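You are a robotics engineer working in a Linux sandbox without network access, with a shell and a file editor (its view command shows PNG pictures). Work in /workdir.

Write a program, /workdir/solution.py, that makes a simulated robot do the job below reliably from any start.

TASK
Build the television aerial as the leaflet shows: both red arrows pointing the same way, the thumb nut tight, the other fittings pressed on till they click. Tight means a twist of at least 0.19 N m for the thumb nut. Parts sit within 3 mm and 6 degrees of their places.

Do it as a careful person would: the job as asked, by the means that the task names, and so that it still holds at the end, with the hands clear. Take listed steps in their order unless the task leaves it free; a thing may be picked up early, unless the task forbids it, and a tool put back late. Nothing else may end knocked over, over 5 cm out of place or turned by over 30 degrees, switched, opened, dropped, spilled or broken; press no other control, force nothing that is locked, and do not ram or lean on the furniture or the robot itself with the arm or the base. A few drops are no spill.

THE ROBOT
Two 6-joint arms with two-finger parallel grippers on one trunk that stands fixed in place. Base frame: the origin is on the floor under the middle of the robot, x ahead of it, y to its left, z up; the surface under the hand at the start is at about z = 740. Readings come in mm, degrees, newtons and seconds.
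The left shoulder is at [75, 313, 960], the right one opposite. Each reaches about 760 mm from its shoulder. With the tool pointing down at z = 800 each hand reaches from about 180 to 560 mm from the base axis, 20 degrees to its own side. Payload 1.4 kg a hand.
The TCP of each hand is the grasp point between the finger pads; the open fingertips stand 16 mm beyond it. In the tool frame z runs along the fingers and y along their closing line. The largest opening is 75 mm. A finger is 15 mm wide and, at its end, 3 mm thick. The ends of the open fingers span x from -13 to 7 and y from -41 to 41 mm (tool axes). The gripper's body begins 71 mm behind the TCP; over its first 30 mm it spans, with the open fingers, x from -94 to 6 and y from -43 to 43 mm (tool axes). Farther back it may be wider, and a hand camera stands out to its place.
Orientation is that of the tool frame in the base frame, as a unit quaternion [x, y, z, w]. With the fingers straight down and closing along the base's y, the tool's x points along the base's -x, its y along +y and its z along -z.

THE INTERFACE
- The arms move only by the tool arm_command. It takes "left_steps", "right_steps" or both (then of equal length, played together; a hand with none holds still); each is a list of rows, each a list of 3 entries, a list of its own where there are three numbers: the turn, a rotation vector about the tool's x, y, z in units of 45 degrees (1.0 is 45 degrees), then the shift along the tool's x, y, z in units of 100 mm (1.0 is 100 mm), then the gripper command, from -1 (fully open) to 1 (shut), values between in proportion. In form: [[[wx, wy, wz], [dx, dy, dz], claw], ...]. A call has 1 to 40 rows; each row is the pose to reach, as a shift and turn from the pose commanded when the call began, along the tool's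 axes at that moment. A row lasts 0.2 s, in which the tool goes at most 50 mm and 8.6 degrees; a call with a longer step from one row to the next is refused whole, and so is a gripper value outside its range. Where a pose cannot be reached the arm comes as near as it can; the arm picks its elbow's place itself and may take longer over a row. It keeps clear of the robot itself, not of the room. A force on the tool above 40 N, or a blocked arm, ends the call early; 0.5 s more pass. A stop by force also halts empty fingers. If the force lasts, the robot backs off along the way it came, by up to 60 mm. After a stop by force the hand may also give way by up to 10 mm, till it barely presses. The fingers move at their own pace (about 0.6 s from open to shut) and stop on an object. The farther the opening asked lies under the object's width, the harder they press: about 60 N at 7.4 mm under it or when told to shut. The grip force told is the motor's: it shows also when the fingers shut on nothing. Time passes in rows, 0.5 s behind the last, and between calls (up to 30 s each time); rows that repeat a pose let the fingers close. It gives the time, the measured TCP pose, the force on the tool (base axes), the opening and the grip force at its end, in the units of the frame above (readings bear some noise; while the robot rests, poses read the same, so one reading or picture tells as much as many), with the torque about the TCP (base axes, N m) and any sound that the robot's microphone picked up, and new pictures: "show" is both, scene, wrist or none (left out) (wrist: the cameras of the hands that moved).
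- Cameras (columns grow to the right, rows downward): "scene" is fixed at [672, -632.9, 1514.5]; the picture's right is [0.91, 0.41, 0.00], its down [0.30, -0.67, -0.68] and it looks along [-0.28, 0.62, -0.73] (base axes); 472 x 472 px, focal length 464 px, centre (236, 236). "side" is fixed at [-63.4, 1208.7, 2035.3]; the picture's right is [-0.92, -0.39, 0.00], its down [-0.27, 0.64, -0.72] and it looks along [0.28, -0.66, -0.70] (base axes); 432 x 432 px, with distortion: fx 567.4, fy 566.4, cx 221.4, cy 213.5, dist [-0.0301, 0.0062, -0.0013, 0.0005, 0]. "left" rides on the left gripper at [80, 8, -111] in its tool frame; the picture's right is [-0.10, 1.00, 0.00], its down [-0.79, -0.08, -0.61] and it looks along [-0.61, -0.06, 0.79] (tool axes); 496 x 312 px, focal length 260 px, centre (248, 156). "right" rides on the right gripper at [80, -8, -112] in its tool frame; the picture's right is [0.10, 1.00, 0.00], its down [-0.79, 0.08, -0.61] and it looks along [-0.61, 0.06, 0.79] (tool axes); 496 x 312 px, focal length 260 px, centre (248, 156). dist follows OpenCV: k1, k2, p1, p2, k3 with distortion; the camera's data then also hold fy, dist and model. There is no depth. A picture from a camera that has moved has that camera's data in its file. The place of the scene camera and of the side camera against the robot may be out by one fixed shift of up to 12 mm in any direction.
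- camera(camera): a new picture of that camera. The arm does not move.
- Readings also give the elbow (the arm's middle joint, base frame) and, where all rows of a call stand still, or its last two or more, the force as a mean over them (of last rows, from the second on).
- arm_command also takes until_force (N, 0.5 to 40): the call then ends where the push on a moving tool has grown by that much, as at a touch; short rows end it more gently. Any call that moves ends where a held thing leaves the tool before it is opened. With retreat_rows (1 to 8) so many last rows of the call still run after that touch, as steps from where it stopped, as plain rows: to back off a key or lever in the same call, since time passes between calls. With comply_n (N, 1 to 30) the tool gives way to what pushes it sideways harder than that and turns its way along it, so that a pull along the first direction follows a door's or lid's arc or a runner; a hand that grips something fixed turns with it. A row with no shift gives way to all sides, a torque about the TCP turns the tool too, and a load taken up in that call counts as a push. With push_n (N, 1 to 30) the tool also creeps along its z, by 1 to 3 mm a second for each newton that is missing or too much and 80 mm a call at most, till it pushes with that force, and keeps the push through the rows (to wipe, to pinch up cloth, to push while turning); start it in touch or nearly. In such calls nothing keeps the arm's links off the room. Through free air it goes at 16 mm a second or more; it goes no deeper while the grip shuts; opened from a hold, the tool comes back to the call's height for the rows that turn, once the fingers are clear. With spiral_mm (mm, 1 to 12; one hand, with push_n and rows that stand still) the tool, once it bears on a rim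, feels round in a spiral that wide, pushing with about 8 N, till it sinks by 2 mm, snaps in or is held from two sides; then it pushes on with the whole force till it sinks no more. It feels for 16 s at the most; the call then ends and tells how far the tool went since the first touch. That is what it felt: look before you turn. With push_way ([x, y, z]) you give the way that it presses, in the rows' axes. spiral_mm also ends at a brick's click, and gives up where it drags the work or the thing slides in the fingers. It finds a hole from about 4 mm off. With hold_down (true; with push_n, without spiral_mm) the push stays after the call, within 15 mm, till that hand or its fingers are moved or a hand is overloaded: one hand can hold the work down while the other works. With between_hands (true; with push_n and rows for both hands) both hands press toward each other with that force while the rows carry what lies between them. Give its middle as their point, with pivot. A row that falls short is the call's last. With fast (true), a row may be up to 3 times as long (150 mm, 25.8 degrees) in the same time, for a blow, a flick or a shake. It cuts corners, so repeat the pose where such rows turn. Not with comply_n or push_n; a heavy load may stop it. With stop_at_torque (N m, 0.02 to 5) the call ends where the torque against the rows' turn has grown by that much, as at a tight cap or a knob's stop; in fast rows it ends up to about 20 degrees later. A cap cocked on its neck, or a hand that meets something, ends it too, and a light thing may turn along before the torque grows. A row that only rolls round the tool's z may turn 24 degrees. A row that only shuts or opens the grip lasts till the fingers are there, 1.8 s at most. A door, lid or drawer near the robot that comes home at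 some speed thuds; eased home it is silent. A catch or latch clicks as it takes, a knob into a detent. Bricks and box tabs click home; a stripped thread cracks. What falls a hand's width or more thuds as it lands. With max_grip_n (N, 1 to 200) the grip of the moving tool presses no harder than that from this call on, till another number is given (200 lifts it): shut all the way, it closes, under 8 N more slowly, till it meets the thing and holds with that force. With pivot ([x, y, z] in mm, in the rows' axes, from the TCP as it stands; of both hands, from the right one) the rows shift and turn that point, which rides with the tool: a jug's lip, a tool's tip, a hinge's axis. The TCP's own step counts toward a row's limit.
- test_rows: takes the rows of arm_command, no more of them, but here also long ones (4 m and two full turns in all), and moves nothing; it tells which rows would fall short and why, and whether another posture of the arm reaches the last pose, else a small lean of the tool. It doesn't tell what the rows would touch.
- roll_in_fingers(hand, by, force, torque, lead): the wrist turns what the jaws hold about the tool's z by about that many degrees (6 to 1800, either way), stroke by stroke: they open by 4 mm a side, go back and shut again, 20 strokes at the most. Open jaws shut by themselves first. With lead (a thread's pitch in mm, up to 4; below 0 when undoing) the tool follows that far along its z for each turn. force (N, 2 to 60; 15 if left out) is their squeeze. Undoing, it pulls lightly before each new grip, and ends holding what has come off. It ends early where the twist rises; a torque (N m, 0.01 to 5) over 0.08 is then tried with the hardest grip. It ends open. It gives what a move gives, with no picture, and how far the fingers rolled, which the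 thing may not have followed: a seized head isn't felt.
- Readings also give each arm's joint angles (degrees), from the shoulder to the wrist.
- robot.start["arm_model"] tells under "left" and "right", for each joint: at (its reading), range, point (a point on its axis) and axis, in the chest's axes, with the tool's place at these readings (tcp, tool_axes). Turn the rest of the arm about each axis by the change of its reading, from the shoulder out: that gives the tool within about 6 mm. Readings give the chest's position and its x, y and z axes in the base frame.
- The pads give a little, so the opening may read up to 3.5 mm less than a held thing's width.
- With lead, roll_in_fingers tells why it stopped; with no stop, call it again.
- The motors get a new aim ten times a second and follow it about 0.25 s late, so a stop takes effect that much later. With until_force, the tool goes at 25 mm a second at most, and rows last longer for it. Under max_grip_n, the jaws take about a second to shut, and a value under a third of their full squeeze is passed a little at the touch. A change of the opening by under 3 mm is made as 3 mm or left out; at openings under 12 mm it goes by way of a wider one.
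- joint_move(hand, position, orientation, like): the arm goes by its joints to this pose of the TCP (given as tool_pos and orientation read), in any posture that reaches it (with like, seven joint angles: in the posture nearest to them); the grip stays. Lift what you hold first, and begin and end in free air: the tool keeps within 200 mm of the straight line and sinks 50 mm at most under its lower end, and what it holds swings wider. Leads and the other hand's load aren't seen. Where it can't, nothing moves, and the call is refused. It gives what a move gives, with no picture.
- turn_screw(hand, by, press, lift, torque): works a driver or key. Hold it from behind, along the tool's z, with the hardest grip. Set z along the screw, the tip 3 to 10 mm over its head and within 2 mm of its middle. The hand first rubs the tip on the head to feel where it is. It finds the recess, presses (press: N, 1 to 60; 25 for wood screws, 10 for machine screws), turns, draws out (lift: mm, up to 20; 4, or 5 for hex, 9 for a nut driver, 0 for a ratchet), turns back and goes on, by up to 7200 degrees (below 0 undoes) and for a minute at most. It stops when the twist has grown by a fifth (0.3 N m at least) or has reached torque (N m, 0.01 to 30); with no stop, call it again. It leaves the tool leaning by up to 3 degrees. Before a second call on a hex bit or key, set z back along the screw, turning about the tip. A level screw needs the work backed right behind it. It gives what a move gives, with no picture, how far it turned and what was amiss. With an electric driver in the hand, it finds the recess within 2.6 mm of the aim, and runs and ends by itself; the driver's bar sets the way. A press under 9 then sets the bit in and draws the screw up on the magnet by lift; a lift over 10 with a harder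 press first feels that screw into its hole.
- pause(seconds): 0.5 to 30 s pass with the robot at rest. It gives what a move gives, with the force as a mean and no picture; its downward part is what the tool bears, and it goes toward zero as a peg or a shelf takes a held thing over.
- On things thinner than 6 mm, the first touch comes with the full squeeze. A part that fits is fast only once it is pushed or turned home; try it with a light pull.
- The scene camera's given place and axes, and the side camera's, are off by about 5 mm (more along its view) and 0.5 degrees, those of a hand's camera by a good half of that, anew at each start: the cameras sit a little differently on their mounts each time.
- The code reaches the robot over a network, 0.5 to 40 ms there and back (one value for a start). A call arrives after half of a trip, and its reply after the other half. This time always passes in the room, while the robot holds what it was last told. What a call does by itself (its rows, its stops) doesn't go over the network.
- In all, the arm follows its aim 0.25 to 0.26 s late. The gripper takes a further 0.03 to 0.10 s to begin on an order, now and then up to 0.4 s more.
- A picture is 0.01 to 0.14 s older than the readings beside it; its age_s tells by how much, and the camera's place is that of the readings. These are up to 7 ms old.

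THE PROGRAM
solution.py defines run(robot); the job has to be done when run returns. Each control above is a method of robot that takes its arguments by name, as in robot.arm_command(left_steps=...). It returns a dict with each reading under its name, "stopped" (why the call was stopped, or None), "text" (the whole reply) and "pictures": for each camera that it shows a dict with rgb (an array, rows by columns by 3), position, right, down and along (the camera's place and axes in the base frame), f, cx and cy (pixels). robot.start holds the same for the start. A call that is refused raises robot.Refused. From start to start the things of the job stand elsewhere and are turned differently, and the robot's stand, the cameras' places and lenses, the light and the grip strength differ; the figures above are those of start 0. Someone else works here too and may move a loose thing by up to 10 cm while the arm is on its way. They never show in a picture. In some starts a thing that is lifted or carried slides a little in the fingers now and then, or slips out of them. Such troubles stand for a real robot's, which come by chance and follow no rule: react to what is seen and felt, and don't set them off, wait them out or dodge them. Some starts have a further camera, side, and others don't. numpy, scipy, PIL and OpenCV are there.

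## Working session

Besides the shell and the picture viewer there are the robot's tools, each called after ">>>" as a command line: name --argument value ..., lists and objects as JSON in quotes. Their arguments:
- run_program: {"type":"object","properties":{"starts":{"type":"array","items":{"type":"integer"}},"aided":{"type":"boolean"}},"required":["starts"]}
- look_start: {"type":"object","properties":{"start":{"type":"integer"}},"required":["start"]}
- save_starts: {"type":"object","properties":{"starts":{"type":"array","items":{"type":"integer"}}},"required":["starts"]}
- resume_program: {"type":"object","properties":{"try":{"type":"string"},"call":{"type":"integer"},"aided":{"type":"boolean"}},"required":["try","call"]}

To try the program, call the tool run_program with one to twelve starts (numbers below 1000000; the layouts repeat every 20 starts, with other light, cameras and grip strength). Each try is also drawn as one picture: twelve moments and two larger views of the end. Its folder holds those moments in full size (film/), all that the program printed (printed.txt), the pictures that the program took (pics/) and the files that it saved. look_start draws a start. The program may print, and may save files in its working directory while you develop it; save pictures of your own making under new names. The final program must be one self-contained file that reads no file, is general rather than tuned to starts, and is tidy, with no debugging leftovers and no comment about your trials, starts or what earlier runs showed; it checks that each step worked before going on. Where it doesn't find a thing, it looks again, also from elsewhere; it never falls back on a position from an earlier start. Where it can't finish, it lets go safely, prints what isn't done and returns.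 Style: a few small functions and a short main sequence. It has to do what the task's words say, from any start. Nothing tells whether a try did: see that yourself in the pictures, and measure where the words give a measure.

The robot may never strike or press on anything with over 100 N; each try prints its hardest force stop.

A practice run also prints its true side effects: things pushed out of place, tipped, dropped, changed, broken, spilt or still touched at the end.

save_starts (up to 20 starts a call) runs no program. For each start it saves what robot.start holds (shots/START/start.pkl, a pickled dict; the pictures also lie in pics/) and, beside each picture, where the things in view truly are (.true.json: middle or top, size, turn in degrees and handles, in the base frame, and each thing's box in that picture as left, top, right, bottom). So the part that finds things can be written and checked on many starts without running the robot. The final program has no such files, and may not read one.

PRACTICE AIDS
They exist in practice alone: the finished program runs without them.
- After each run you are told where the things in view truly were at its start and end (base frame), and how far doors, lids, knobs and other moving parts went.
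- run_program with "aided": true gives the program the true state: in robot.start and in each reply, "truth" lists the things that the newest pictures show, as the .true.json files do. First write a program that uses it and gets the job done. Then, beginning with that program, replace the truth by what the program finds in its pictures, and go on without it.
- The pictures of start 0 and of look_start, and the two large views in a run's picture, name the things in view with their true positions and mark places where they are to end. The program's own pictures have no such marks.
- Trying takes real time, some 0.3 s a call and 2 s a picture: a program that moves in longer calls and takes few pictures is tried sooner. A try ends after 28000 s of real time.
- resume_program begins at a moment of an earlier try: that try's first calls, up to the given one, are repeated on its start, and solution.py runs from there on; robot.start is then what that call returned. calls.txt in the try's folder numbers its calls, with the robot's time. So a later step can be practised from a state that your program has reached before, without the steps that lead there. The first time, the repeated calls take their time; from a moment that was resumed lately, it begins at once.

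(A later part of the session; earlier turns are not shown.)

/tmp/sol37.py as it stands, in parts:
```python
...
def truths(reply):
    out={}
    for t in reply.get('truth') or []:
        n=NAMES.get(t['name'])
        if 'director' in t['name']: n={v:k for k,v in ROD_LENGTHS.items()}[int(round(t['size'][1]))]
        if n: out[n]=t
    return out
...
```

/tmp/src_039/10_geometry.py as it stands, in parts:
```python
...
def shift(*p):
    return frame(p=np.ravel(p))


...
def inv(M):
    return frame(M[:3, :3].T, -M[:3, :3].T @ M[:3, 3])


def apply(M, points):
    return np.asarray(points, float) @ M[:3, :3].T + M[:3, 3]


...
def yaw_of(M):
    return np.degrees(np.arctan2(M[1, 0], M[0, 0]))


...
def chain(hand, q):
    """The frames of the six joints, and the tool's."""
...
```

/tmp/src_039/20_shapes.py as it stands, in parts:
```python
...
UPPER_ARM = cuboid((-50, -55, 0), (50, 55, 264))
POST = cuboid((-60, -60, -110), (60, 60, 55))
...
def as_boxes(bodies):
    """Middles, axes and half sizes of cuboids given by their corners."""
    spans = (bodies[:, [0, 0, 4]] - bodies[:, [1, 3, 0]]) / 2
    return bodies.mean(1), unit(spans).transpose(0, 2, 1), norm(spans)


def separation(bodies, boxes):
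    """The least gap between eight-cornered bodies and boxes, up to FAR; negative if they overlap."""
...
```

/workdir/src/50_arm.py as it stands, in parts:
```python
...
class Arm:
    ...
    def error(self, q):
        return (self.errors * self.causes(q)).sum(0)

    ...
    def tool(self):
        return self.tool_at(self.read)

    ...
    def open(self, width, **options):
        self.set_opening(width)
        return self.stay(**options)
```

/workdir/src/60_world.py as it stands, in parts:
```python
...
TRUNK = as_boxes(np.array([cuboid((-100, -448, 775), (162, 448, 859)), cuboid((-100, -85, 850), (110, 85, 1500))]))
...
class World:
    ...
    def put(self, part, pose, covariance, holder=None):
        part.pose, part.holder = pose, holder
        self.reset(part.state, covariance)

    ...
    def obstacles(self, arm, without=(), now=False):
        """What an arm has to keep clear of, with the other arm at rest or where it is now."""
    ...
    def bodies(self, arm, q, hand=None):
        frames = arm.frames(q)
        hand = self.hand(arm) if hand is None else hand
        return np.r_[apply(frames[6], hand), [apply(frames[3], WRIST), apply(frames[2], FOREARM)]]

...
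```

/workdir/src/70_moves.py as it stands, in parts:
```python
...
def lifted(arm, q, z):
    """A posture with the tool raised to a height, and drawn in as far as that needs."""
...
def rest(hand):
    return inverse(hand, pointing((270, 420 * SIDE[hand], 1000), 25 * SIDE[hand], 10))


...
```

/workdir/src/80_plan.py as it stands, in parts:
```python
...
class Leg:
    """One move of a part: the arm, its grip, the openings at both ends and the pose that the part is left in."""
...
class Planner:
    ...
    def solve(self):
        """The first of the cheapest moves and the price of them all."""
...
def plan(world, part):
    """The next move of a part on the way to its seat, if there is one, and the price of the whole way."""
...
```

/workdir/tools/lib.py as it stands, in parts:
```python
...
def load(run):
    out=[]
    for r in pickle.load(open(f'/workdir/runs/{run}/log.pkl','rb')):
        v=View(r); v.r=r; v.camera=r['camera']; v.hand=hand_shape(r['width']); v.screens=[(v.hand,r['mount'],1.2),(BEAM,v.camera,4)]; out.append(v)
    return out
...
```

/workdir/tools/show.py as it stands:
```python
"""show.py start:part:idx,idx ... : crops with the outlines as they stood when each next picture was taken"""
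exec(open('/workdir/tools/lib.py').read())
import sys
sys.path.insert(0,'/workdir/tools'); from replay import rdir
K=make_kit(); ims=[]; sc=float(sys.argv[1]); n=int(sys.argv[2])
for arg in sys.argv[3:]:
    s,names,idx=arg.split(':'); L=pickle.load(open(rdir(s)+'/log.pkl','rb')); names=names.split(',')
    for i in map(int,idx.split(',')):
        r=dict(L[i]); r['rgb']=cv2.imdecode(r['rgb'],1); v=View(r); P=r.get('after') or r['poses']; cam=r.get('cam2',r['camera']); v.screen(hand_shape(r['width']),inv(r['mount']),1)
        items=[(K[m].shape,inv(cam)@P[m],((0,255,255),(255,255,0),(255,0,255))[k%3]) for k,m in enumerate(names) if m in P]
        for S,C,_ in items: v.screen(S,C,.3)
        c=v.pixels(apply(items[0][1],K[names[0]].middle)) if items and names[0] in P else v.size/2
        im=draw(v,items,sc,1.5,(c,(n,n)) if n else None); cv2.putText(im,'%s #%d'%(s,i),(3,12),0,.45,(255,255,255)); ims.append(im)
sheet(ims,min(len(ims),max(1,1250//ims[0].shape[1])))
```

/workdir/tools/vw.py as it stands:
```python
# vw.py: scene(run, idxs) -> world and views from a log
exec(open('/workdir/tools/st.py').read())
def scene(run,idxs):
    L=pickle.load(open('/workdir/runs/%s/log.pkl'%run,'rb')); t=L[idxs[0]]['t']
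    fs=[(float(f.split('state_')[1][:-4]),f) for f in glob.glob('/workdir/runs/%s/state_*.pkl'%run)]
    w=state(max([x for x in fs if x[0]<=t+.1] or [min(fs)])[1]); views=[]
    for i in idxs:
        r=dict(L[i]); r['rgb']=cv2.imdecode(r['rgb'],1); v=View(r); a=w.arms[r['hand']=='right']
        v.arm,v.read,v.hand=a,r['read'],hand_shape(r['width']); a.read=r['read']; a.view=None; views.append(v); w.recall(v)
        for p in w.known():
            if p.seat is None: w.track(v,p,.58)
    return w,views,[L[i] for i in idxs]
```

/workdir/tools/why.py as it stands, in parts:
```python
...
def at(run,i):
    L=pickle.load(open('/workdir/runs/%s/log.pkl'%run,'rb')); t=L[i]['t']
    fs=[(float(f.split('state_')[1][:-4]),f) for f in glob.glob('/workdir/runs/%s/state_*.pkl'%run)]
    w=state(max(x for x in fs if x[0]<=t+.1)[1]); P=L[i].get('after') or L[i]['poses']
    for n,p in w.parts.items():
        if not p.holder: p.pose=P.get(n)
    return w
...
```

```bash
cd /workdir && ./seg 35 "SAVED reflector" "SAVED lid" 170 | head -40; cat src/80_plan.py
```

```text
 814.8 examine True lid(453 -347 754 y-9 t0) T(452 -349 754 y171 t0 z748) #115 q0.78 lead2.39 odds0.0 n1
 814.8 plan lid right final 47.8 [63.8 63.8] [-7 38 103 28 1 2] [26 41 64 70 -9 -57] cpu0.0
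 819.1 see #116 lid0.66
 820.5 see #117 lid0.68
 824.7 hold 46.9 [0.6 0.5 1.4] [-1.32 0 0.71 0 0.24 0 ]
 827.3 load #118 lid0.70 [0.56 -0.1 0.06 -0.11 -0.03 -0.03] 46.9
 835.5 load #119 foot0.64 boom0.72 dipo0.53 lid0.74 [0.6 -0.07 -0.06 -0.13 0.56 0 ] 46.9 E[0.2 0.1 -0.6]
 837.2 load #120 foot0.73 boom0.69 dipo0.39 lid0.77 [0.64 -0.07 -0.2 -0.11 0.61 -0.02] 46.9 E[0.4 -0.9 -0.8]
 841.6 above [1.14 -0.05 1.3 -0.08 0.06 0.03] [-0.16 -0.14 0.52 -0.33 -0.1 -0.12]
 856.3 pressed False [-1.2 -0.99 -0.16 -0.62 0.67 0.19]
 856.3 entered [-1.2 -0.99 -0.16 -0.62 0.67 0.19] [-1.8 -0.5 1.1]
 859.3 confirm True #121 foot0.78 boom0.68 dipo0.38 lid0.88 [-0.12 0.05 0.35 -0.29 0.08 0.63]
 865.0 see #122 foot0.87 mast0.79 boom0.73 dipo0.55 lid0.75
 868.9 ! right None ['heard: snap'] False [2.9 0.8 4.3] 0.0
 870.2 pressed True None
 872.2 tamped True [-0.07 0.32 -0 -0.19 0.4 0.27] T(471 -115 898 y-96 t0 z891)
 872.2 SITS lid(474 -113 897 y84 t1) T(471 -115 898 y-96 t0 z891) [-0.07 0.32 -0 -0.19 0.4 0.27]


# ---------------------------------------------------------------- planning a move

BACK_OFF = 45
LEG = 60
TIPS, REST_OF_HAND = [0, 3], [1, 2, 4, 5, 6, 7, 8, 9]


def strain(arm, G, pressing=False):
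    """A price for tool poses that are slanted or near the joints' limits, or in which the wrist is too soft to press."""
    Q = arm.solve(G)
    spare, slant = arm.leeway(Q), np.degrees(np.arccos(np.clip(-G[..., 2, 2], -1, 1)))
    price = np.maximum(0, 22 - spare) * 1.5 + np.maximum(0, 60 - Q[..., 2]) / 2 + slant ** 2 / 150
    if pressing:
        azimuth, pitch = np.radians([Q[..., 0], Q[..., 1:4].sum(-1)])
        lever = norm(G[..., :2, :3] @ TCP[:3, 3] + 74 * np.stack([np.cos(azimuth), np.sin(azimuth)], -1) * np.sin(pitch)[..., None])
        price += np.minimum(np.maximum(0, lever - 70) ** 2 / 60, 3 * LEG)
    return np.where(spare < 6, np.inf, price)


def fitting(world, arm, G, width, boxes, rise):
    """The price of the hand's want of room in a pose, and the opening that suits there."""
    Q = arm.solve(np.array([G, G @ shift(0, 0, -BACK_OFF), shift(0, 0, rise) @ G]))
    if arm.leeway(Q).min() < 4:
        return np.inf, None
    options = [(np.inf, None)]
    for spare in (16, 11, 7):
        hand = hand_bodies(width, spare)
        tips = separation(apply(G, hand[TIPS]), boxes)
        sides = min(separation(apply(G @ shift(0, 0, -4), hand[TIPS]), boxes), tips + 4)
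        room = min(world.room(arm, q, hand[REST_OF_HAND], boxes) for q in Q)
        if tips > -1.5 and sides > .5 and room > 2.5:
            price = 5 * max(0, 4 - sides) + 2 * max(0, 14 - room) + 6 * max(0, 8 - room) + 1.5 * (16 - spare)
            options.append((price, width + spare))
        if options[-1][0] < 7 or room < -4 or tips < -5:
            break
    return min(options, key=lambda option: option[0])


class Floor:
    """A map of how far each place of the table is from the things on it and from its bounds."""

    def __init__(self, world, boxes, margin=(0, 0)):
        self.low = world.area[0] - 40
        self.points = grid(self.low, world.area[1] + 120)
        inside = (self.points[..., :2] > world.area[0]) & (self.points[..., :2] < world.area[1] + margin)
        free = inside.all(-1).astype('u1')
        for box in boxes:
            cv2.fillConvexPoly(free, cv2.convexHull(np.rint((box[:, 1::-1] - self.low[::-1]) / CELL).astype('i4')), 0)
        self.map = cv2.distanceTransform(free, cv2.DIST_L2, 5) * CELL - CELL / 2

    def room(self, points):
        k = np.clip(np.rint((points[..., :2] - self.low) / CELL).astype(int), 0, np.subtract(self.map.shape, 1))
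        return self.map[k[..., 0], k[..., 1]]


def free_spots(world, part):
    """Places, well apart, where the table or a board is flat and free."""
    boxes = world.boxes([other for other in world.known() if other is not part])
    low = boxes[:, :, 2].max(1) < BOARD + 6
    floor = Floor(world, boxes[~low])
    floor.points[..., 2] = world.ground(floor.points)
    size = min(norm((part.body - part.middle)[0, :2]), 25) + 12
    rough = cv2.morphologyEx(floor.points[..., 2], cv2.MORPH_GRADIENT, np.ones((2 * int(size / CELL) + 1,) * 2)) > 1
    rough |= Floor(world, boxes[low & (boxes[:, :, 2].min(1) > TABLE + 4)]).map < size
    reach = np.min([np.abs(norm(floor.points[..., :2] - shoulder(hand)[:2]) - 330) for hand in SIDE], 0)
    score = np.minimum(floor.map, 70) - reach / 6 - norm(floor.points - world.middle(part)) / 20
    score[rough | (floor.map < size)] = -np.inf
    for _ in range(16):
        spot = floor.points[np.unravel_index(score.argmax(), score.shape)]
        if score.max() > -np.inf:
            yield spot
        score[norm(floor.points - spot) < 55] = -np.inf


def waystations(world, part):
    """Poses in which a part may be set down to be taken anew."""
    rests = part.rests[:1] if world.where(part)[2, 2] > .9 or part.name == 'boom' else part.rests
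    return [shift(spot) @ turn(Z, yaw) @ rest for spot in free_spots(world, part) for rest in rests
            for yaw in range(0, 360 // len(part.turns) if abs(rest[2, 2]) > .9 else 360, 30)]


class Leg:
    """One move of a part: the arm, its grip, the openings at both ends and the pose that the part is left in."""

    def __init__(self, arm, grip, width, openings, source, target, settled):
        self.arm, self.grip, self.width, self.openings = arm, grip, width, openings
        self.source, self.target, self.settled = source, target, settled


class Planner:
    """Finds the cheapest moves that take a part from the first of some poses to the second by way of the
    others, or aside to any of these. Prices are kept for taking and leaving, by pose, arm, turn of the part and grip.
    They hold the arm's strain at first; the room for the hand is added where it matters."""

    def __init__(self, world, part, poses, aside=False, makeshifts=()):
        self.world, self.part, self.openings, self.free = world, part, {}, {0, 1}
        self.goals = np.arange(len(poses)) > 1 if aside else np.arange(len(poses)) == 1
        self.boxes = [world.obstacles(arm, [part]) for arm in world.arms]
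        own, held = as_boxes(part.shape.boxes), part.holder in world.arms
        self.ways = [(inv(part.pose), part.leg.width, 0)] if held else []
        self.ways += [way for way in [*part.ways, *makeshifts] if separation(apply(way[0], hand_bodies(way[1], 7)[REST_OF_HAND]), own) > 1]
        self.grips = np.array([way[0] for way in self.ways])
        tips, axis = np.array([0, part.tip, -part.tip] if part.tip else [0]), X if part.arrow else Y
        self.options = np.array([M @ shift(part.middle) @ turn(axis, tip) @ shift(-part.middle) for tip in tips for M in part.turns])
        self.poses = np.array(poses)[:, None] @ self.options
        lowest = (self.poses[:, :, 2, :3] @ part.body.T).min(-1) + self.poses[:, :, 2, 3]
        self.poses[2:, len(part.turns):, 2, 3] += (lowest[:, :1] - lowest)[2:, len(part.turns):]
        prices = np.array([self.strains(k) for k in range(len(poses))])
        tipped = np.repeat(tips != 0, len(part.turns))[:, None]
        self.prices = np.array([np.where(tipped, np.inf, prices), prices + 15 * tipped])
        self.prices[1, 0] = self.prices[0, 1] = np.inf
        self.prices[1, 1, :, len(part.turns):] = self.prices[1, 1, ..., [way[1] < 5 for way in self.ways]] = np.inf
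        if held:
            taking = (0, 0, world.arms.index(part.holder), 0, 0)
            self.prices[0, 0] = np.inf
            self.prices[taking], self.openings[taking] = 0, None

    def strains(self, pose):
        """Prices by arm, turn and grip at one pose; the hand's poses in moves that have failed cost more."""
        G = self.poses[pose, :, None] @ self.grips
        clear = (G[..., 2, :3] @ hand_bodies(30)[[2, 6, 9], :].reshape(-1, 3).T).min(-1) + G[..., 2, 3] > TABLE + 3
        prices = np.full((len(self.world.arms),) + clear.shape, np.inf)
        for k, arm in enumerate(self.world.arms):
            prices[k, clear] = strain(arm, G[clear], pose == 1 and self.part.catch)
            for F in [end @ leg.grip for leg in self.part.failures if leg.arm is arm for end in (leg.source, leg.target)]:
                prices[k] += 30 * np.exp(-(((G - F) * (2, 2, 2, .02)) ** 2).sum((-1, -2)))
        if pose == 1 and self.part.name == 'nut':
            prices += 500 / ((prices < np.inf).sum(1, keepdims=True) + 1e-3)
        return prices

    def cheapest(self):
        """The cheapest moves by the prices as they stand, as indices of their takings and leavings."""
        take, leave = self.prices.min(3)
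        take = take + [way[2] + LEG for way in self.ways]
        onward = [np.where(self.goals, 0, np.inf)]
        for _ in range(4):
            held = (leave + onward[-1][:, None, None]).min(0)
            onward.append(np.minimum(onward[0], (take + held).min((1, 2))))
        pose, steps = 0, []
        while not self.goals[pose] and onward[-1][pose] < np.inf:
            onward.pop()
            ends = leave + onward[-1][:, None, None]
            arm, way = np.unravel_index((take[pose] + ends.min(0)).argmin(), take[pose].shape)
            for side, pose in enumerate((pose, ends[:, arm, way].argmin())):
                steps.append((side, pose, arm, self.prices[side, pose, arm, :, way].argmin(), way))
        return steps

    def check(self, step):
        side, pose, arm, option, way = step
        if pose not in self.free:
            self.free.add(pose)
            if separation(apply(shift(1.5 * Z) @ self.poses[pose, 0], self.part.shape.boxes), self.boxes[arm]) < 1:
                self.prices[:, pose] = np.inf
                return
        price, self.openings[step] = fitting(self.world, self.world.arms[arm], self.poses[pose, option] @ self.grips[way],
                                             self.ways[way][1], self.boxes[arm], 20 + self.part.depth * (pose < 2))
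        self.prices[step] += price

    def solve(self):
        """The first of the cheapest moves and the price of them all."""
        for _ in range(2500):
            steps = self.cheapest()
            if not steps:
                break
            open_steps = [step for step in steps if step not in self.openings]
            if open_steps:
                self.check(min(open_steps, key=lambda step: step[1]))
                continue
            (_, _, arm, turned, way), (_, pose, _, option, _) = steps[:2]
            back = inv(self.options[turned])
            return (Leg(self.world.arms[arm], self.options[turned] @ self.grips[way], self.ways[way][1],
                        [self.openings[step] for step in steps[:2]], self.poses[0, 0], self.poses[pose, option] @ back,
                        None if pose == 1 else self.poses[pose, option % len(self.part.turns)] @ back),
                    sum(self.prices[step] + (self.ways[step[4]][2] + LEG) / 2 for step in steps))
        return None, np.inf


def plan(world, part):
    """The next move of a part on the way to its seat, if there is one, and the price of the whole way."""
    ends = [world.where(part), world.where(part.base) @ part.seat]
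    leg, price = Planner(world, part, ends).solve()
    if price > 2 * LEG + 20 and part.holder is not part.base:
        poses, bars = ends + waystations(world, part), by_the_bars(part, ends[0])
        leg, price = min((leg, price), Planner(world, part, poses).solve(), key=lambda plan: plan[1])
        if leg is None and bars:
            return Planner(world, part, poses, makeshifts=bars).solve()
    return leg, price
```

```bash
cd /workdir && python tools/show.py 0.8 0 044_start36:lid:100,103,117,151,174,186 2>&1 | tail -3
```

```text
(no output)
```

View /workdir/v/a.png

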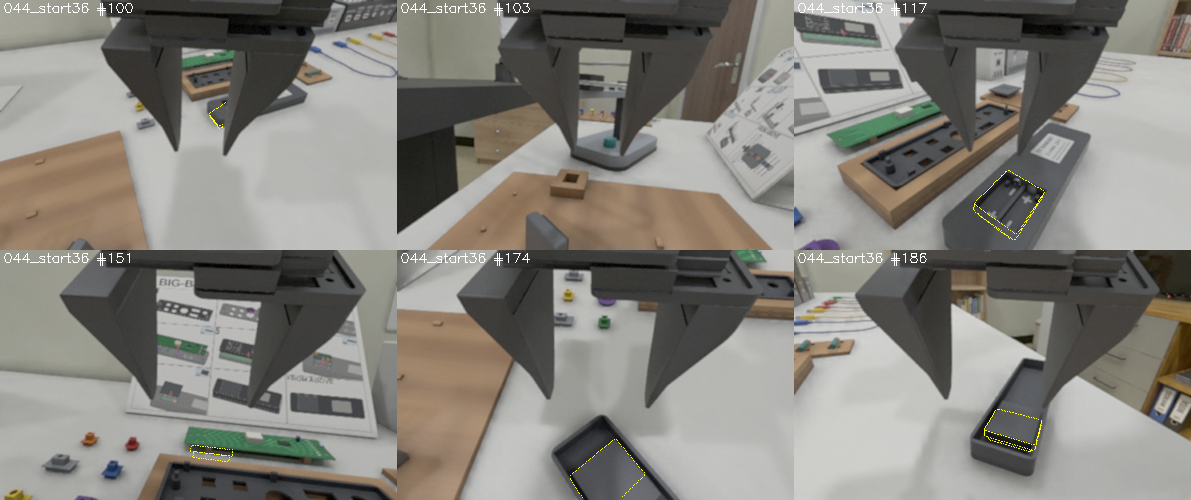

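```bash
cd /workdir && ./seg 38 "SAVED mast" "XXXX" 170 | head -32; ./seg 39 "SAVED mast" "XXXX" 170 | head -32; cat src/84_foot.py
```

```text
 98.0 place [377.01 -20.18 -36.2 ] [340 -20 102] cpu19
 127.6 see #21 foot0.94 mast0.80
 129.1 see #22 foot0.93 mast0.81
 148.6 see #23 foot0.92 mast0.83
 148.6 slid left [377.01 -20.18 -36.2 ] [340 -20 102] slant10 foot(330 -20 761 y101 t1) T(332 -16 759 y101 t0 z740)
 159.4 examine True knob(417 -259 756 y0 t0) T(423 -256 756 y-92 t0 z748) #24 q0.95 lead9.00 odds1.5 n1
 159.4 plan knob right final 23.2 [39.2 39.2] [8 29 126 -5 4 6] [27 39 98 43 -30 -89] cpu1.5
 166.8 see #25 foot0.56 knob0.89
 168.4 see #26 knob0.85
 172.1 hold 22.4 [-1.7 0.2 1.4] [-0.34 0 -0.2 0 -0.15 0 ]
 174.7 load #27 knob0.89 [0.02 -0.05 -0.05 -0.1 0.86 -0.01] 22.4
 181.0 load #28 foot0.73 knob0.88 [0.06 0 -0.07 -0.1 1.04 -0.02] 22.4 E[-0.3 0.1 -0.2]
 182.7 load #29 foot0.61 knob0.88 [0.12 0.02 -0.1 -0.09 1.11 -0.04] 22.4 E[0.2 0.4 0.3]
 187.0 above [-0.71 0.47 -1.48 0.04 0.14 -0.22] [0.04 -0.04 -0.3 0.4 -0.14 -0.21]
 195.0 ! right None ['heard: snap'] False [-0.3 0 13.3] 22.4
 196.3 pressed True [-0.85 -0.15 0.35 0.13 0.6 -0 ]
 196.3 entered [-0.85 -0.15 0.35 0.13 0.6 -0 ] [-0.1 0.3 -1.1]
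 199.2 confirm True #30 foot0.74 knob0.92 [-0 0.05 0.22 -0.04 0.06 0 ]
 199.2 SITS knob(356 -78 778 y101 t0) T(359 -74 776 y24 t0 z768) [-0 0.05 0.22 -0.04 0.06 0 ]
 207.4 examine True boom(211 17 749 y-94 t0) T(213 18 749 y-94 t0 z740) #32 q0.86 lead1.40 odds0.0 n2
 207.4 plan boom right ('stage' array([307 154 740]) np.float64(1.0)) 22 [38 38] [60 32 119 11 -8 -25] [60 64 58 41 10 28] cpu1.4
 214.0 see #33 foot0.78 boom0.82
 215.6 see #34 foot0.70 boom0.82
 219.3 hold 21.7 [0.1 -0.3 0 ] [0.12 0 -0.24 0 0.11 -0 ]
 221.8 load #35 foot0.76 boom0.81 [0.56 -0 0.21 0.38 0.1 -0.19] 21.7
 221.8 TROUBLE no free way for the right arm boom(209 11 776 y-94 t1) T(212 12 776 y-94 t1 z762)
 227.2 TROUBLE no free way for the right arm boom(207 7 802 y-94 t2) T(209 9 802 y-94 t2 z785)
 231.6 TROUBLE no free way for the right arm boom(207 7 802 y-94 t2) T(209 8 801 y-94 t2 z785)
 235.6 TROUBLE no free way for the right arm boom(207 5 801 y-94 t2) T(208 7 800 y-94 t2 z783)
 239.7 TROUBLE no free way for the right arm boom(205 3 799 y-94 t3) T(207 4 799 y-94 t3 z780)
 245.5 TROUBLE no free way for the right arm boom(204 -1 826 y-94 t3) T(206 1 825 y-93 t3 z805)
 249.7 TROUBLE no free way for the right arm boom(203 -2 825 y-94 t3) T(205 0 825 y-93 t3 z804)
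 111.9 place [372.34 53.77 4.42] [380 10 78] cpu178
 151.8 see #21 foot0.79 mast0.70
 153.2 see #22 foot0.81 mast0.73
 169.5 see #23 foot0.77 mast0.73
 169.5 slid left [372.34 53.77 4.42] [380 10 78] slant0 foot(378 12 759 y78 t1) T(383 11 759 y77 t0 z740)
 179.3 examine True knob(188 -270 753 y6 t35) T(186 -267 753 y148 t34 z740) #25 q0.81 lead1.55 odds1.3 n2
 179.3 plan knob right ('stage' array([277 -136 744]) np.float64(1.0)) 23.2 [39.2 39.2] [8 25 138 35 2 27] [11 31 137 14 -30 85] cpu5.8
 188.2 see #26 knob0.78
 189.8 TROUBLE the knob isn't where it was knob(187 -270 752 y6 t35) T(186 -267 753 y148 t34 z740)
 199.5 examine True knob(188 -269 752 y7 t35) T(186 -267 753 y148 t34 z740) #29 q0.80 lead1.67 odds2.9 n2
 199.5 plan knob right ('stage' array([314 -446 752]) np.float64(1.0)) 23.2 [39.2 39.2] [18 31 133 41 8 26] [-53 27 141 7 -30 98] cpu6.3
 209.3 see #30 knob0.73
 210.7 see #31 knob0.51
 214.3 hold 22.3 [-0.5 0.4 2.3] [-2.41 -0 -0.31 -0 -0.04 0 ]
 216.9 load #32 knob0.88 [-0.21 0.12 0.2 0.42 1.84 -0.07] 22.3
 224.2 load #33 knob0.88 [-0.2 0.06 0.42 0.29 2.24 -0.04] 22.3
 233.2 examine True knob(312 -445 756 y0 t0) T(313 -444 756 y-3 t0 z748) #34 q0.86 lead1.19 odds-0.5 n1
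 233.2 plan knob right final 23.2 [39.2 39.2] [-37 26 128 26 -0 83] [32 45 87 48 -1 74] cpu0.1
 235.8 see #35 knob0.90
 237.2 see #36 knob0.78
 240.8 hold 22.3 [0.5 -0.4 1.4] [0.3 0.51 1.04 0.23 -0.13 -0 ]
 243.4 load #37 knob0.79 [-0.42 -0.67 0.58 0.8 -0.17 0.01] 22.3
 249.6 load #38 foot0.82 knob0.86 [-0.42 -0.63 0.47 1.15 -0.46 0.01] 22.3 E[1.9 -0.4 -0.7]
 251.2 load #39 foot0.85 knob0.75 [-0.45 -0.63 0.52 1.1 -0.38 -0.02] 22.3 E[1.7 -0.5 -0.6]
 255.3 above [0.29 0.2 0.14 -0.17 0.08 -0.07] [-0.12 0.09 -0.08 0.06 -0.17 -0.19]
 263.3 ! right None ['heard: snap'] False [1.1 1.2 13.3] 22.3
 264.6 pressed True [-0.04 -0.18 -0.12 0.31 -0.53 0 ]
 264.6 entered [-0.04 -0.18 -0.12 0.31 -0.53 0 ] [-1.3 0 -0.7]
 267.5 confirm True #40 foot0.89 knob0.86 [0.03 -0.11 0.7 -0.07 -0.03 -0 ]
 267.5 SITS knob(380 -52 777 y78 t1) T(384 -53 776 y75 t0 z768) [0.03 -0.11 0.7 -0.07 -0.03 -0 ]
 270.0 examine True boom(199 -41 749 y-84 t0) T(203 -40 749 y-85 t0 z740) #41 q0.68 lead2.86 odds0.0 n1
 270.0 TROUBLE no way was found to move the boom boom(199 -41 749 y-84 t0) T(203 -40 749 y-85 t0 z740)


# ---------------------------------------------------------------- bringing the foot within reach

LIFT = 10.0
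TRAIL = (9, 9, 2.5)
HOPELESS = 1e4
FOOT_OUTLINE = np.array([between(shift(a), shift(b), t)[:3, 3] * size for size in (1, .7, .35)
                         for a, b in zip(rect(204, 124, 0, r=32), np.roll(rect(204, 124, 0, r=32), -1, 0))
                         for t in np.arange(0, 1, 9 / max(norm(b - a), 9))])


def standing(places):
    """Poses on the table from rows of x, y and turn."""
    x, y, yaw = np.moveaxis(places, -1, 0)
    c, s, o = np.cos(np.radians(yaw)), np.sin(np.radians(yaw)), 0 * x
    return np.moveaxis(np.array([[c, -s, o, x], [s, c, o, y], [o, o, o + 1, o + TABLE], [o, o, o, o + 1]]), (0, 1), (-2, -1))


def foot_room(floor, places):
    poses = standing(places)
    return floor.room(FOOT_OUTLINE @ np.swapaxes(poses[..., :3, :3], -1, -2) + poses[..., None, :3, 3]).min(-1)


def foot_price(world, places):
    """How ill some places of the foot suit the arms in the steps that are to come."""
    total = 0
    for part in world.parts.values():
        if part.seat is None or part.fitted:
            continue
        ways = [way for way in part.ways if way[0][2, 2] < -.7 and way[1] == part.ways[0][1]]
        holds = part.turns[:, None] @ np.array([way[0] for way in ways])
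        seats = (standing(places) @ part.place())[:, None, None] @ holds
        options = []
        for arm in world.arms:
            leave, take = strain(arm, seats, part.catch), LEG + 20
            if part.pose is not None and part.pose[2, 2] > .7:
                take = np.minimum(strain(arm, part.pose @ holds).min(0), take)
            elif (part.name in ROD_LENGTHS) == (arm.hand == 'left'):
                take = 0
            if part.name == 'nut':
                take = take + 250 / ((leave < np.inf).sum(1) + 1e-3)
            options.append((leave.min(1) + take + [way[2] for way in ways]).min(1))
        total += np.minimum(np.min(options, 0), 400)
    return total


def foot_path(floor, start, goal):
    """Places along which the foot can be slid: straight to a spot with room, round, and straight on."""
    paths = []
    for x, y, turns in itertools.product(np.arange(-20, 201, 20), np.arange(-120, 121, 20), (0, -1)):
        swing = (goal[2] - start[2]) % 360 + 360 * turns
        via, end = goal[:2] + (x, y), start[2] + swing
        corners = np.array([start, [*via, start[2]], [*via, end], [*goal[:2], end]])
        paths.append(np.concatenate([np.linspace(a, b, 16) for a, b in zip(corners, corners[1:])]))
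        if not x and not y:
            paths.append(np.linspace(start, corners[-1], 48))
    paths = np.array(paths)
    room = np.array([foot_room(floor, path) for path in paths])
    need = np.minimum(22, np.minimum(room[:, :1] + np.arange(48), room[:, -1:] + np.arange(48)[::-1]) - 3)
    steps = np.diff(paths, axis=1)
    price = (norm(steps).sum(1) + (np.abs(steps[..., 2]) * paths[:, 1:, 0]).sum(1) / 150
             + 40 * np.maximum(0, need - room).max(1))
    path = paths[price.argmin()]
    along = np.r_[0, np.cumsum(norm(np.diff(path, axis=0) * (1, 1, 2)))]
    return np.transpose([np.interp(np.linspace(0, along[-1], int(along[-1] / 8) + 2), along, column) for column in path.T])


def plan_slide(world, path):
    """The arm and the grip on the mast that take the foot farthest along a path, and how far that is."""
    foot, mast = world.parts['foot'], world.parts['mast']
    ways = [(M @ grip, width, price) for grip, width, price in mast.ways for M in mast.turns if grip[2, 2] < -.4]
    G = (standing(path) @ mast.pose)[:, None] @ np.array([way[0] for way in ways])
    options = []
    for arm in world.arms:
        prices, jumps = strain(arm, G), np.abs(np.diff(arm.solve(G), axis=0)).max(-1) > 30
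        prices[1:][jumps] = np.inf
        prices = np.maximum.accumulate(prices) + [way[2] for way in ways] - 5 * np.arange(len(path))[:, None]
        prices[-1] -= 40
        options += [(prices[:, k].min(), arm, k, prices[:, k].argmin()) for k in range(len(ways))]
    best = (np.inf, None)
    for price, arm, k, end in sorted(options, key=lambda option: option[0]):
        if price >= best[0] or not end:
            continue
        if separation(apply(ways[k][0], hand_bodies(ways[k][1], 7)[REST_OF_HAND]), as_boxes(mast.shape.boxes)) < 1:
            continue
        boxes = world.obstacles(arm, world.group(foot))
        extra, opening = fitting(world, arm, G[0, k], ways[k][1], world.obstacles(arm, [mast]), 0)
        if opening:
            for n in [*range(3, end, 3), end]:
                if fitting(world, arm, G[n, k], ways[k][1], boxes, 0)[0] > 20:
                    price, end = price + 5 * (end - n + 3) + 40, n - 3
                    break
        if opening and end > 0 and price + extra < best[0]:
            best = (price + extra, (arm, *ways[k][:2], opening, end))
    return best[1]


def slide_foot(world, path, arm, grip, width, opening):
    """Slides the foot along a path by the mast, with most of its weight on the hand."""
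    foot, mast = world.parts['foot'], world.parts['mast']
    grasp(world, arm, mast, grip, width, opening)
    hold, centre = inv(foot.pose) @ arm.tool, apply(inv(arm.tool), world.middle(mast))
    arm.bear(LIFT * Z, centre, rows=5)
    ahead = path + unit(np.gradient(path, axis=0)) * TRAIL
    poses = standing(np.r_[ahead, ahead[-1:], ahead[-1:]]) @ inv(standing(path[0])) @ foot.pose
    arm.follow(arm.solve(poses @ hold), free=False, push=LIFT * Z, point=centre)
    arm.bear(-2 * Z, centre, rows=5)
    arm.relax()
    pose = arm.tool @ inv(hold)
    pose = shift(*pose[:2, 3], foot.pose[2, 3]) @ turn(Z, yaw_of(pose) - yaw_of(foot.pose)) @ frame(foot.pose[:3, :3])
    world.put(foot, pose, spread(5, 5, .7, .3, .3, 3))
    arm.open(opening)
    arm.line(arm.tool @ shift(0, 0, -BACK_OFF), 8, free=False, show=True)
    see(world, arm, foot, mast)


def rehearse(world, place, enough):
    """The price of all the moves that are to come, with the foot at a place."""
    before, total = world.snapshot(), 0
    world.parts['foot'].pose = standing(place)
    for part in map(world.parts.get, ORDER):
        if not part.fitted and part.pose is not None and total < enough:
            total += min(plan(world, part)[1], HOPELESS)
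        part.pose, part.holder = part.seat, part.base
    world.go_back(before)
    return total


def choose_place(world, floor, here):
    """The place for the foot from which the rest of the job is easiest; it may be the present one."""
    places = np.array(list(itertools.product(np.arange(290, 540, 10), np.arange(-80, 170, 15), np.arange(42, 139, 12))), float)
    places = np.r_[[here], places[foot_room(floor, places) > 14]]
    extras = np.r_[-40, 4 * np.maximum(0, 24 - foot_room(floor, places[1:]))]
    prices, best, chosen = foot_price(world, places) + extras, np.inf, here
    for count in range(16):
        k = prices.argmin()
        if prices[k] == np.inf or count >= 4 and best < HOPELESS:
            break
        total = rehearse(world, places[k], best - extras[k]) + extras[k] + foot_price(world, places[k:k + 1])[0] / 2
        if total < best:
            best, chosen = total, places[k]
        prices[1:][norm((places[1:] - places[k]) * (1, 1, 2)) < 45] = prices[k] = np.inf
    return chosen


def bring_foot(world, foot):
    """Moves the foot near, and turns it so that each end of the boom comes to the arm that has its parts."""
    boom = world.parts['boom']
    boxes = world.boxes([part for part in world.known() if foot not in part.lineage()])
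    floor = Floor(world, np.r_[boxes, apply(boom.pose, [cuboid((-40, -24, 0), (40, 24, 9))])], (45, 0))
    goal = None
    for _ in range(4):
        here = np.array([*foot.pose[:2, 3], yaw_of(foot.pose)])
        goal = choose_place(world, floor, here) if goal is None else goal
        path = foot_path(floor, here, goal)
        way = None if np.less(apart(standing(here), standing(goal)), (18, 7)).all() else plan_slide(world, path)
        if way is None:
            break
        slide_foot(world, path[:way[-1] + 1], *way[:-1])
    return True
```

```bash
cd /workdir && cat tools/why.py; python tools/why.py 044_start39:41:boom 2>&1 | tail -30; sed -n '/def hand_bodies/,/^def [a-gi-z]/p' src/20_shapes.py; grep -n "WRIST\|FOREARM\|POST\|UPPER_ARM\|^LOW\|^HIGH" src/[12]*.py
```

```text
# why.py run:idx:part[:-other] ... : the planner in the scene after a logged picture
exec(open('/workdir/tools/vw.py').read())
import time
def at(run,i):
    L=pickle.load(open('/workdir/runs/%s/log.pkl'%run,'rb')); t=L[i]['t']
    fs=[(float(f.split('state_')[1][:-4]),f) for f in glob.glob('/workdir/runs/%s/state_*.pkl'%run)]
    w=state(max(x for x in fs if x[0]<=t+.1)[1]); P=L[i].get('after') or L[i]['poses']
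    for n,p in w.parts.items():
        if not p.holder: p.pose=P.get(n)
    return w
def explain(w,p,top=12):
    P=Planner(w,p,[w.where(p),w.where(p.base)@p.seat]+waystations(w,p)); print(len(P.ways),'of',len(p.ways),P.prices.shape)
    for arm,o,k in sorted(np.argwhere(P.prices[0,0]<1e3),key=lambda i:P.prices[0,0][tuple(i)])[:top]:
        a=w.arms[arm]; G=P.poses[0,o]@P.grips[k]; wd=P.ways[k][1]; Q=a.solve(np.array([G,G@shift(0,0,-45),shift(0,0,26)@G])); h=hand_bodies(wd,7)
        print('  ',a.hand[0],wd,G[:3,2].round(1),round(P.prices[0,0,arm,o,k]),np.round(fitting(w,a,G,wd,P.boxes[arm],26)[0]),'lee%.0f'%a.leeway(Q).min(),np.array([separation(B[None],P.boxes[arm]) for B in w.bodies(a,Q[0],h)]).round().astype(int),(P.prices[1,:,arm,:,k].min(1)<1e3).sum())
if __name__=='__main__':
  for arg in sys.argv[1:]:
    run,i,n,*gone=arg.split(':'); w=at(run,int(i)); p=w.parts[n]
    for g in gone: w.parts[g].pose=None
    t=time.time(); leg,price=plan(w,p); print(arg,round(price) if leg else None,leg and (leg.arm.hand,leg.width,leg.arm.solve(w.where(p)@leg.grip).round(),leg.target[:3,3].round(),leg.target[2,2].round(2)),'%.0fs'%(time.time()-t))
    if not leg: explain(w,p)
044_start39:41:boom None None 0s
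50 of 50 (2, 194, 2, 3, 50)
   l 22 [-0.  0. -1.] 0 inf lee43 [ 3 29 40  3 10  5 -1 17 30 13 40 40] 99
   r 22 [-0.  0. -1.] 0 inf lee47 [  3   4  -4   3  29  40 -10   6  32  31  40  40] 133
   l 22 [ 0.1  0.  -1. ] 0 inf lee46 [  6  32  40   2   3  -3 -13   4  28   6  40  40] 98
   r 22 [ 0.1  0.  -1. ] 0 inf lee52 [  2  -2 -12   6  32  40 -22  -4  28  18  40  40] 139
   l 22 [-0.1 -0.  -1. ] 0 inf lee40 [ 2 27 40  6 16 13  7 30 40 27 40 40] 101
   r 22 [-0.1 -0.  -1. ] 0 inf lee41 [ 6 11  4  2 28 40 -1 19 40 40 40 40] 132
   l 22 [ 0.  -0.2 -1. ] 1 inf lee59 [ 3 28 40  3  9  3 -3 15 24 11 40 40] 101
   r 22 [ 0.  -0.2 -1. ] 1 inf lee35 [  3   3  -5   3  24  40 -12   4  30  29  34  40] 141
   l 22 [-0.   0.2 -1. ] 1 inf lee27 [ 3 24 40  3 11  6  0 19 40 26 40 40] 98
   r 22 [-0.   0.2 -1. ] 1 inf lee50 [ 3  5 -3  3 28 40 -9 14 40 32 40 40] 129
   r 22 [ 0.  -0.3 -0.9] 3 inf lee22 [  3   3  -6   3  19  40 -13   2  28  27  16  40] 139
   l 22 [ 0.  -0.3 -0.9] 3 inf lee52 [ 3 27 40  3  8  2 -5 14 21  9 40 40] 102
def hand_bodies(width, stroke=0):
    """Fingers, palm, motor, camera stalk and camera, each by its eight corners in the tool frame.
    The fingers take up all the room that they need to open by `stroke`."""
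    half = max(46, (width + stroke) / 2 + 27)
    return np.array([np.r_[a, b] for R in finger_rings(width, stroke) for a, b in zip(R, R[1:])] + [
        cuboid((-95, -half, -92), (9, half, -57)), cuboid((-95, -30, -200), (-14, 30, -92)),
        cuboid((-14, -12, -134), (80, 12, -122)), cuboid((70, -22, -143), (108, 22, -101))])


WRIST = cuboid((-100, -32, -30), (32, 32, 104))
FOREARM = cuboid((-92, -35, 0), (-28, 35, 270))
UPPER_ARM = cuboid((-50, -55, 0), (50, 55, 264))
POST = cuboid((-60, -60, -110), (60, 60, 55))
FAR = 40.0


def as_boxes(bodies):
src/10_geometry.py:112:LOW = np.array([-148, -88, 33, -88, -88, -118.])
src/10_geometry.py:113:HIGH = np.array([148, 118, 175, 88, 88, 118.])
src/20_shapes.py:95:WRIST = cuboid((-100, -32, -30), (32, 32, 104))
src/20_shapes.py:96:FOREARM = cuboid((-92, -35, 0), (-28, 35, 270))
src/20_shapes.py:97:UPPER_ARM = cuboid((-50, -55, 0), (50, 55, 264))
src/20_shapes.py:98:POST = cuboid((-60, -60, -110), (60, 60, 55))
```

```bash
cd /workdir && cat src/10_geometry.py | sed -n 60,160p; ls runs/044_start39/film runs/044_start39/pics | head -30
```

```text
    """The pose made of a shift and a rotation vector in radians."""
    return frame(cv2.Rodrigues(v[3:])[0], v[:3])


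def gap(A, B):
    """The step that leads from pose A to pose B, in the axes of A."""
    D = inv(A) @ B
    return np.concatenate([D[:3, 3], cv2.Rodrigues(D[:3, :3])[0][:, 0]])


def apart(A, B):
    """Distance and angle between two poses."""
    g = gap(A, B)
    return norm(g[:3]), np.degrees(norm(g[3:]))


def between(A, B, t):
    return A @ step(gap(A, B) * t)


def adjoint(M):
    """Carries a small step from the frame M into the frame that M is given in."""
    A = np.zeros((6, 6))
    A[:3, :3] = A[3:, 3:] = M[:3, :3]
    A[:3, 3:] = np.cross(M[:3, 3], M[:3, :3].T).T
    return A


def spread(*sigmas, about=np.eye(4)):
    """Covariance of a pose from six deviations, taken in the frame `about`."""
    A = adjoint(about) * np.concatenate([sigmas[:3], np.radians(sigmas[3:])])
    return A @ A.T


def yaw_of(M):
    return np.degrees(np.arctan2(M[1, 0], M[0, 0]))


def aligning(a, b):
    """The least turn that takes direction a to direction b."""
    axis = np.cross(a, b)
    return turn(unit(axis), np.degrees(np.arctan2(norm(axis), np.dot(a, b))))


def pointing(p, yaw=0, pitch=0, lean=0):
    """A tool at p with its fingers down, then pitched forward and leant sideways."""
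    return shift(p) @ turn(Z, yaw) @ turn(Y, 180 - pitch) @ turn(X, lean)


# ---------------------------------------------------------------- arm model

SIDE = {'left': 1, 'right': -1}
LOW = np.array([-148, -88, 33, -88, -88, -118.])
HIGH = np.array([148, 118, 175, 88, 88, 118.])
JOINT_AXES = (2, 1, 1, 1, 0, 2)
LINKS = ((20, 0, 0), (0, 0, 264), (-60, 0, 245), (0, 0, 74), (0, 0, 0))
TCP = shift(44, 0, 166.6)


def shoulder(hand):
    return np.array([60, 300 * SIDE[hand], 960.])


def chain(hand, q):
    """The frames of the six joints, and the tool's."""
    M, frames = np.eye(4), []
    for link, axis, angle in zip((shoulder(hand),) + LINKS, JOINT_AXES, np.radians(q)):
        A, i, j = shift(link), (axis + 1) % 3, (axis + 2) % 3
        A[i, i] = A[j, j] = np.cos(angle)
        A[j, i], A[i, j] = np.sin(angle), -np.sin(angle)
        M = M @ A
        frames.append(M)
    return frames + [M @ TCP]


def forward(hand, q):
    return chain(hand, q)[-1]


def inverse(hand, G):
    """Joint angles for one tool pose or a stack of them; out of reach the elbow is straight."""
    R = G[..., :3, :3]
    W = G[..., :3, 3] - R @ TCP[:3, 3] - shoulder(hand)
    azimuth = np.arctan2(W[..., 1], W[..., 0])
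    c, s = np.cos(azimuth)[..., None], np.sin(azimuth)[..., None]
    out, side = c * R[..., 0, :] + s * R[..., 1, :], c * R[..., 1, :] - s * R[..., 0, :]
    pitch = np.arctan2(out[..., 2], R[..., 2, 2]) % (2 * np.pi)
    a = norm(W[..., :2]) - 20 - 74 * np.sin(pitch)
    b = W[..., 2] - 74 * np.cos(pitch)
    fore = np.hypot(60, 245)
    bend = np.arccos(np.clip((a * a + b * b - 264 ** 2 - fore ** 2) / (2 * 264 * fore), -1, 1))
    upper = np.arctan2(a, b) - np.arctan2(fore * np.sin(bend), 264 + fore * np.cos(bend))
    elbow = bend + np.arctan2(60, 245)
    return np.degrees(np.stack([azimuth, upper, elbow, pitch - upper - elbow,
                                -np.arcsin(np.clip(side[..., 2], -1, 1)),
                                np.arctan2(side[..., 0], side[..., 1])], -1))
runs/044_start39/film:
00_0s.png
01_19s.png
02_31s.png
03_74s.png
04_98s.png
05_110s.png
06_165s.png
07_188s.png
08_224s.png
09_265s.png
10_297s.png
11_336s.png

runs/044_start39/pics:
000_left.json
000_left.png
000_right.json
000_right.png
000_scene.json
000_scene.png
000_side.json
000_side.png
001_right.json
001_right.png
003_left.json
003_left.png
005_left.json
005_left.png
006_left.json
```

```bash
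cd /workdir && ls shots; python - <<'E'
exec(open('/workdir/tools/lib.py').read())
import json,glob
for s in sorted(map(int,[d.split('/')[-1] for d in glob.glob('/workdir/shots/*')])):
    th={}
    for f in glob.glob(f'/workdir/shots/{s}/pics/*.true.json'): th.update(truths({'truth':json.load(open(f))['things']}))
    print(s,[(n,np.round(th[n]['centre'][:2]).astype(int).tolist(),round(th[n]['yaw'])) for n in ('boom','foot') if n in th])
E
cat tools/p.py
```

```text
0
1
10
11
12
13
14
15
16
17
18
19
2
3
4
5
6
7
8
9
0 [('boom', [320, 57], -90), ('foot', [468, -45], -29)]
1 [('boom', [358, 112], -82), ('foot', [505, 102], 85)]
2 [('boom', [321, 117], -91), ('foot', [509, 52], -76)]
3 [('boom', [214, -3], -93), ('foot', [379, -1], 125)]
4 [('boom', [222, 107], -89), ('foot', [387, 46], -133)]
5 [('boom', [267, 8], -87), ('foot', [456, -41], -52)]
6 [('boom', [264, 116], -86), ('foot', [452, 180], 176)]
7 [('boom', [321, -43], -89), ('foot', [487, 31], 67)]
8 [('boom', [209, 40], 87), ('foot', [359, 86], 57)]
9 [('boom', [223, 26], -94), ('foot', [389, 62], 48)]
10 [('boom', [216, 19], -82), ('foot', [360, -71], 80)]
11 [('boom', [339, 58], -86), ('foot', [476, 138], -88)]
12 [('boom', [263, 53], -90), ('foot', [452, 12], 57)]
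13 [('boom', [304, -61], -88), ('foot', [510, -6], 57)]
14 [('boom', [328, 63], -82), ('foot', [493, 110], 110)]
15 [('boom', [362, 15], -94), ('foot', [563, 53], 75)]
16 [('boom', [308, 110], -86), ('foot', [503, 110], 68)]
17 [('boom', [313, -39], -91), ('foot', [478, -79], -126)]
18 [('boom', [213, 18], -94), ('foot', [380, -18], -36)]
19 [('boom', [203, -40], -85), ('foot', [377, 52], 4)]
exec(open('/workdir/tools/lib.py').read())
import sys,time
def truth_world(s):
    th=all_truth(records(s)); w=World(Fake(0,s)); K=w.parts
    for a in w.arms: a.read=rest(a.hand); a.errors*=0
    for n,t in th.items():
        M=truth_pose(n,t)
        if t['tilt']:
            M=turn(Z,t['yaw'])@turn(Y,t['tilt'])@shift(-K[n].middle); M=shift(t['centre'])@M
            M[2,3]+=max(0,740-apply(M,K[n].body)[:,2].min())
        w.put(K[n],M,np.eye(6))
    w.put(K['fittings board'],shift(*th['mast']['centre'][:2],740)@turn(Z,th['reflector']['yaw'])@shift(55,-80.3,0),np.eye(6))
    up=[n for n in ROD_LENGTHS if n in th and not th[n]['tilt']]; slot=dict(blue=-126,yellow=-84,red=-42,purple=0,green=42,orange=84,white=126)
    n=up[0]; w.put(K['rod board'],shift(*th[n]['centre'][:2],740)@turn(Z,np.median([th[k]['yaw'] for k in up]))@shift(-slot[n],0,0),np.eye(6))
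    mark_out(w); return w,th
def slide_foot(world,path,arm,grip,width,opening):
    world.parts['foot'].pose=standing(path[-1]); out.append('%s%d(%d,%d,%d)'%(arm.hand[0].upper(),np.degrees(np.arccos(-grip[2,2])),*path[-1]))
if __name__=='__main__':
  for s in map(int,sys.argv[1:]):
    w,th=truth_world(s); K=w.parts; out=[]; t0=time.time()
    for n in ['mast','foot','knob','boom','washer','nut','dipole','reflector','lid',*ROD_LENGTHS]:
        p=K[n]
        if n=='foot': bring_foot(w,p); continue
        if p.pose is None: continue
        txt=''
        for k in range(5):
            leg=plan(w,p)[0]
            if not leg: txt+='FAIL'; break
            sl=lambda M:np.degrees(np.arccos(-(M@leg.grip)[2,2]))
            txt+='%s%d>%d%s'%(leg.arm.hand[0].upper(),sl(p.pose),sl(leg.target),'y' if leg.width==20 else '')
            if leg.settled is None: break
            p.pose=leg.settled; txt+='(%d,%d)'%tuple(p.pose[:2,3])
        p.pose,p.holder,p.fitted=p.seat,p.base,True; out.append(n[:3]+':'+txt)
    print(s%20,'%ds'%(time.time()-t0),*out,flush=True)
```

```bash
cd /workdir && cat > tools/rt.py <<'E'
# rt.py: held(run, idx, part) -> world with the part in the hand that took the picture
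exec(open('/workdir/tools/why.py').read().split("if __name__")[0])
def held(run,i,n):
    L=pickle.load(open('/workdir/runs/%s/log.pkl'%run,'rb')); w=at(run,i); r=L[i]; a=w.arms[r['hand']=='right']
    for b in w.arms: b.read=rest(b.hand)
    a.read=r['read']; a.width=r['width']; p=w.parts[n]
    cam=r.get('cam2',r['camera']); a.origin=a.origin+(cam@inv(r['mount']))[:3,3]-a.tool[:3,3]
    w.put(p,r['mount']@inv(cam)@p.pose,np.eye(6),a); a.load=p; p.leg=Leg(a,inv(p.pose),a.width+.3,None,None,None,None); return w,a,p
E
cat > /tmp/t.py <<'E'
exec(open('/workdir/tools/rt.py').read())
w,a,p=held('044_start38',35,'boom')
leg=plan(w,p)[0]; print(leg.target[:3,3],yaw_of(leg.target),a.q)
goal=a.solve(shift(0,0,25)@leg.target@inv(p.pose)); print(goal)
boxes,hand=w.obstacles(a,now=True),w.hand(a)
def parts(q):
    F=chain(a.hand,q-a.error(q)); own=as_boxes(np.array([apply(F[0],POST),apply(F[1],UPPER_ARM)])); own=[np.concatenate(x) for x in zip(own,TRUNK)]
    s=[separation(B[None],boxes) for B in w.bodies(a,q,hand)]
    return '%d:%.0f own%.0f'%(np.argmin(s),min(s),2*separation(apply(F[6],hand[:10]),own)+3)
for z in (810,850,900,960):
    path=[a.q,lifted(a,a.q,z),lifted(a,goal,z),goal]
    print(z,[[parts(q) for q in np.linspace(x,y,5)] for x,y in zip(path,path[1:])])
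E
python /tmp/t.py
```

```text
[307.05 153.96 740.  ] -149.99999999999997 [ 59.89  27.95 117.    18.27  -8.29 -25.05]
[59.8  62.23 54.95 45.27  9.31 28.23]
810 [['6:9 own40', '6:9 own40', '6:9 own40', '6:9 own40', '6:9 own40'], ['6:9 own40', '10:13 own77', '10:-4 own76', '10:-17 own76', '10:-22 own78'], ['10:-22 own78', '10:-16 own75', '20:-12 own72', '20:-10 own69', '20:-3 own65']]
850 [['6:9 own40', '6:10 own41', '6:17 own42', '2:30 own52', '10:32 own81'], ['10:32 own81', '10:13 own83', '10:-2 own83', '11:-10 own83', '11:-21 own83'], ['11:-21 own83', '10:-22 own83', '10:-22 own83', '10:-13 own75', '20:-3 own65']]
900 [['6:9 own40', '6:13 own44', '10:34 own69', '10:34 own83', '11:40 own83'], ['11:40 own83', '0:40 own83', '0:40 own83', '0:40 own83', '11:28 own83'], ['11:28 own83', '11:-1 own83', '10:-23 own83', '10:-22 own81', '20:-3 own65']]
960 [['6:9 own40', '6:27 own50', '10:38 own83', '0:40 own83', '0:40 own83'], ['0:40 own83', '0:40 own83', '0:40 own83', '0:40 own83', '0:40 own83'], ['0:40 own83', '0:40 own83', '11:2 own83', '10:-24 own83', '20:-3 own65']]
```

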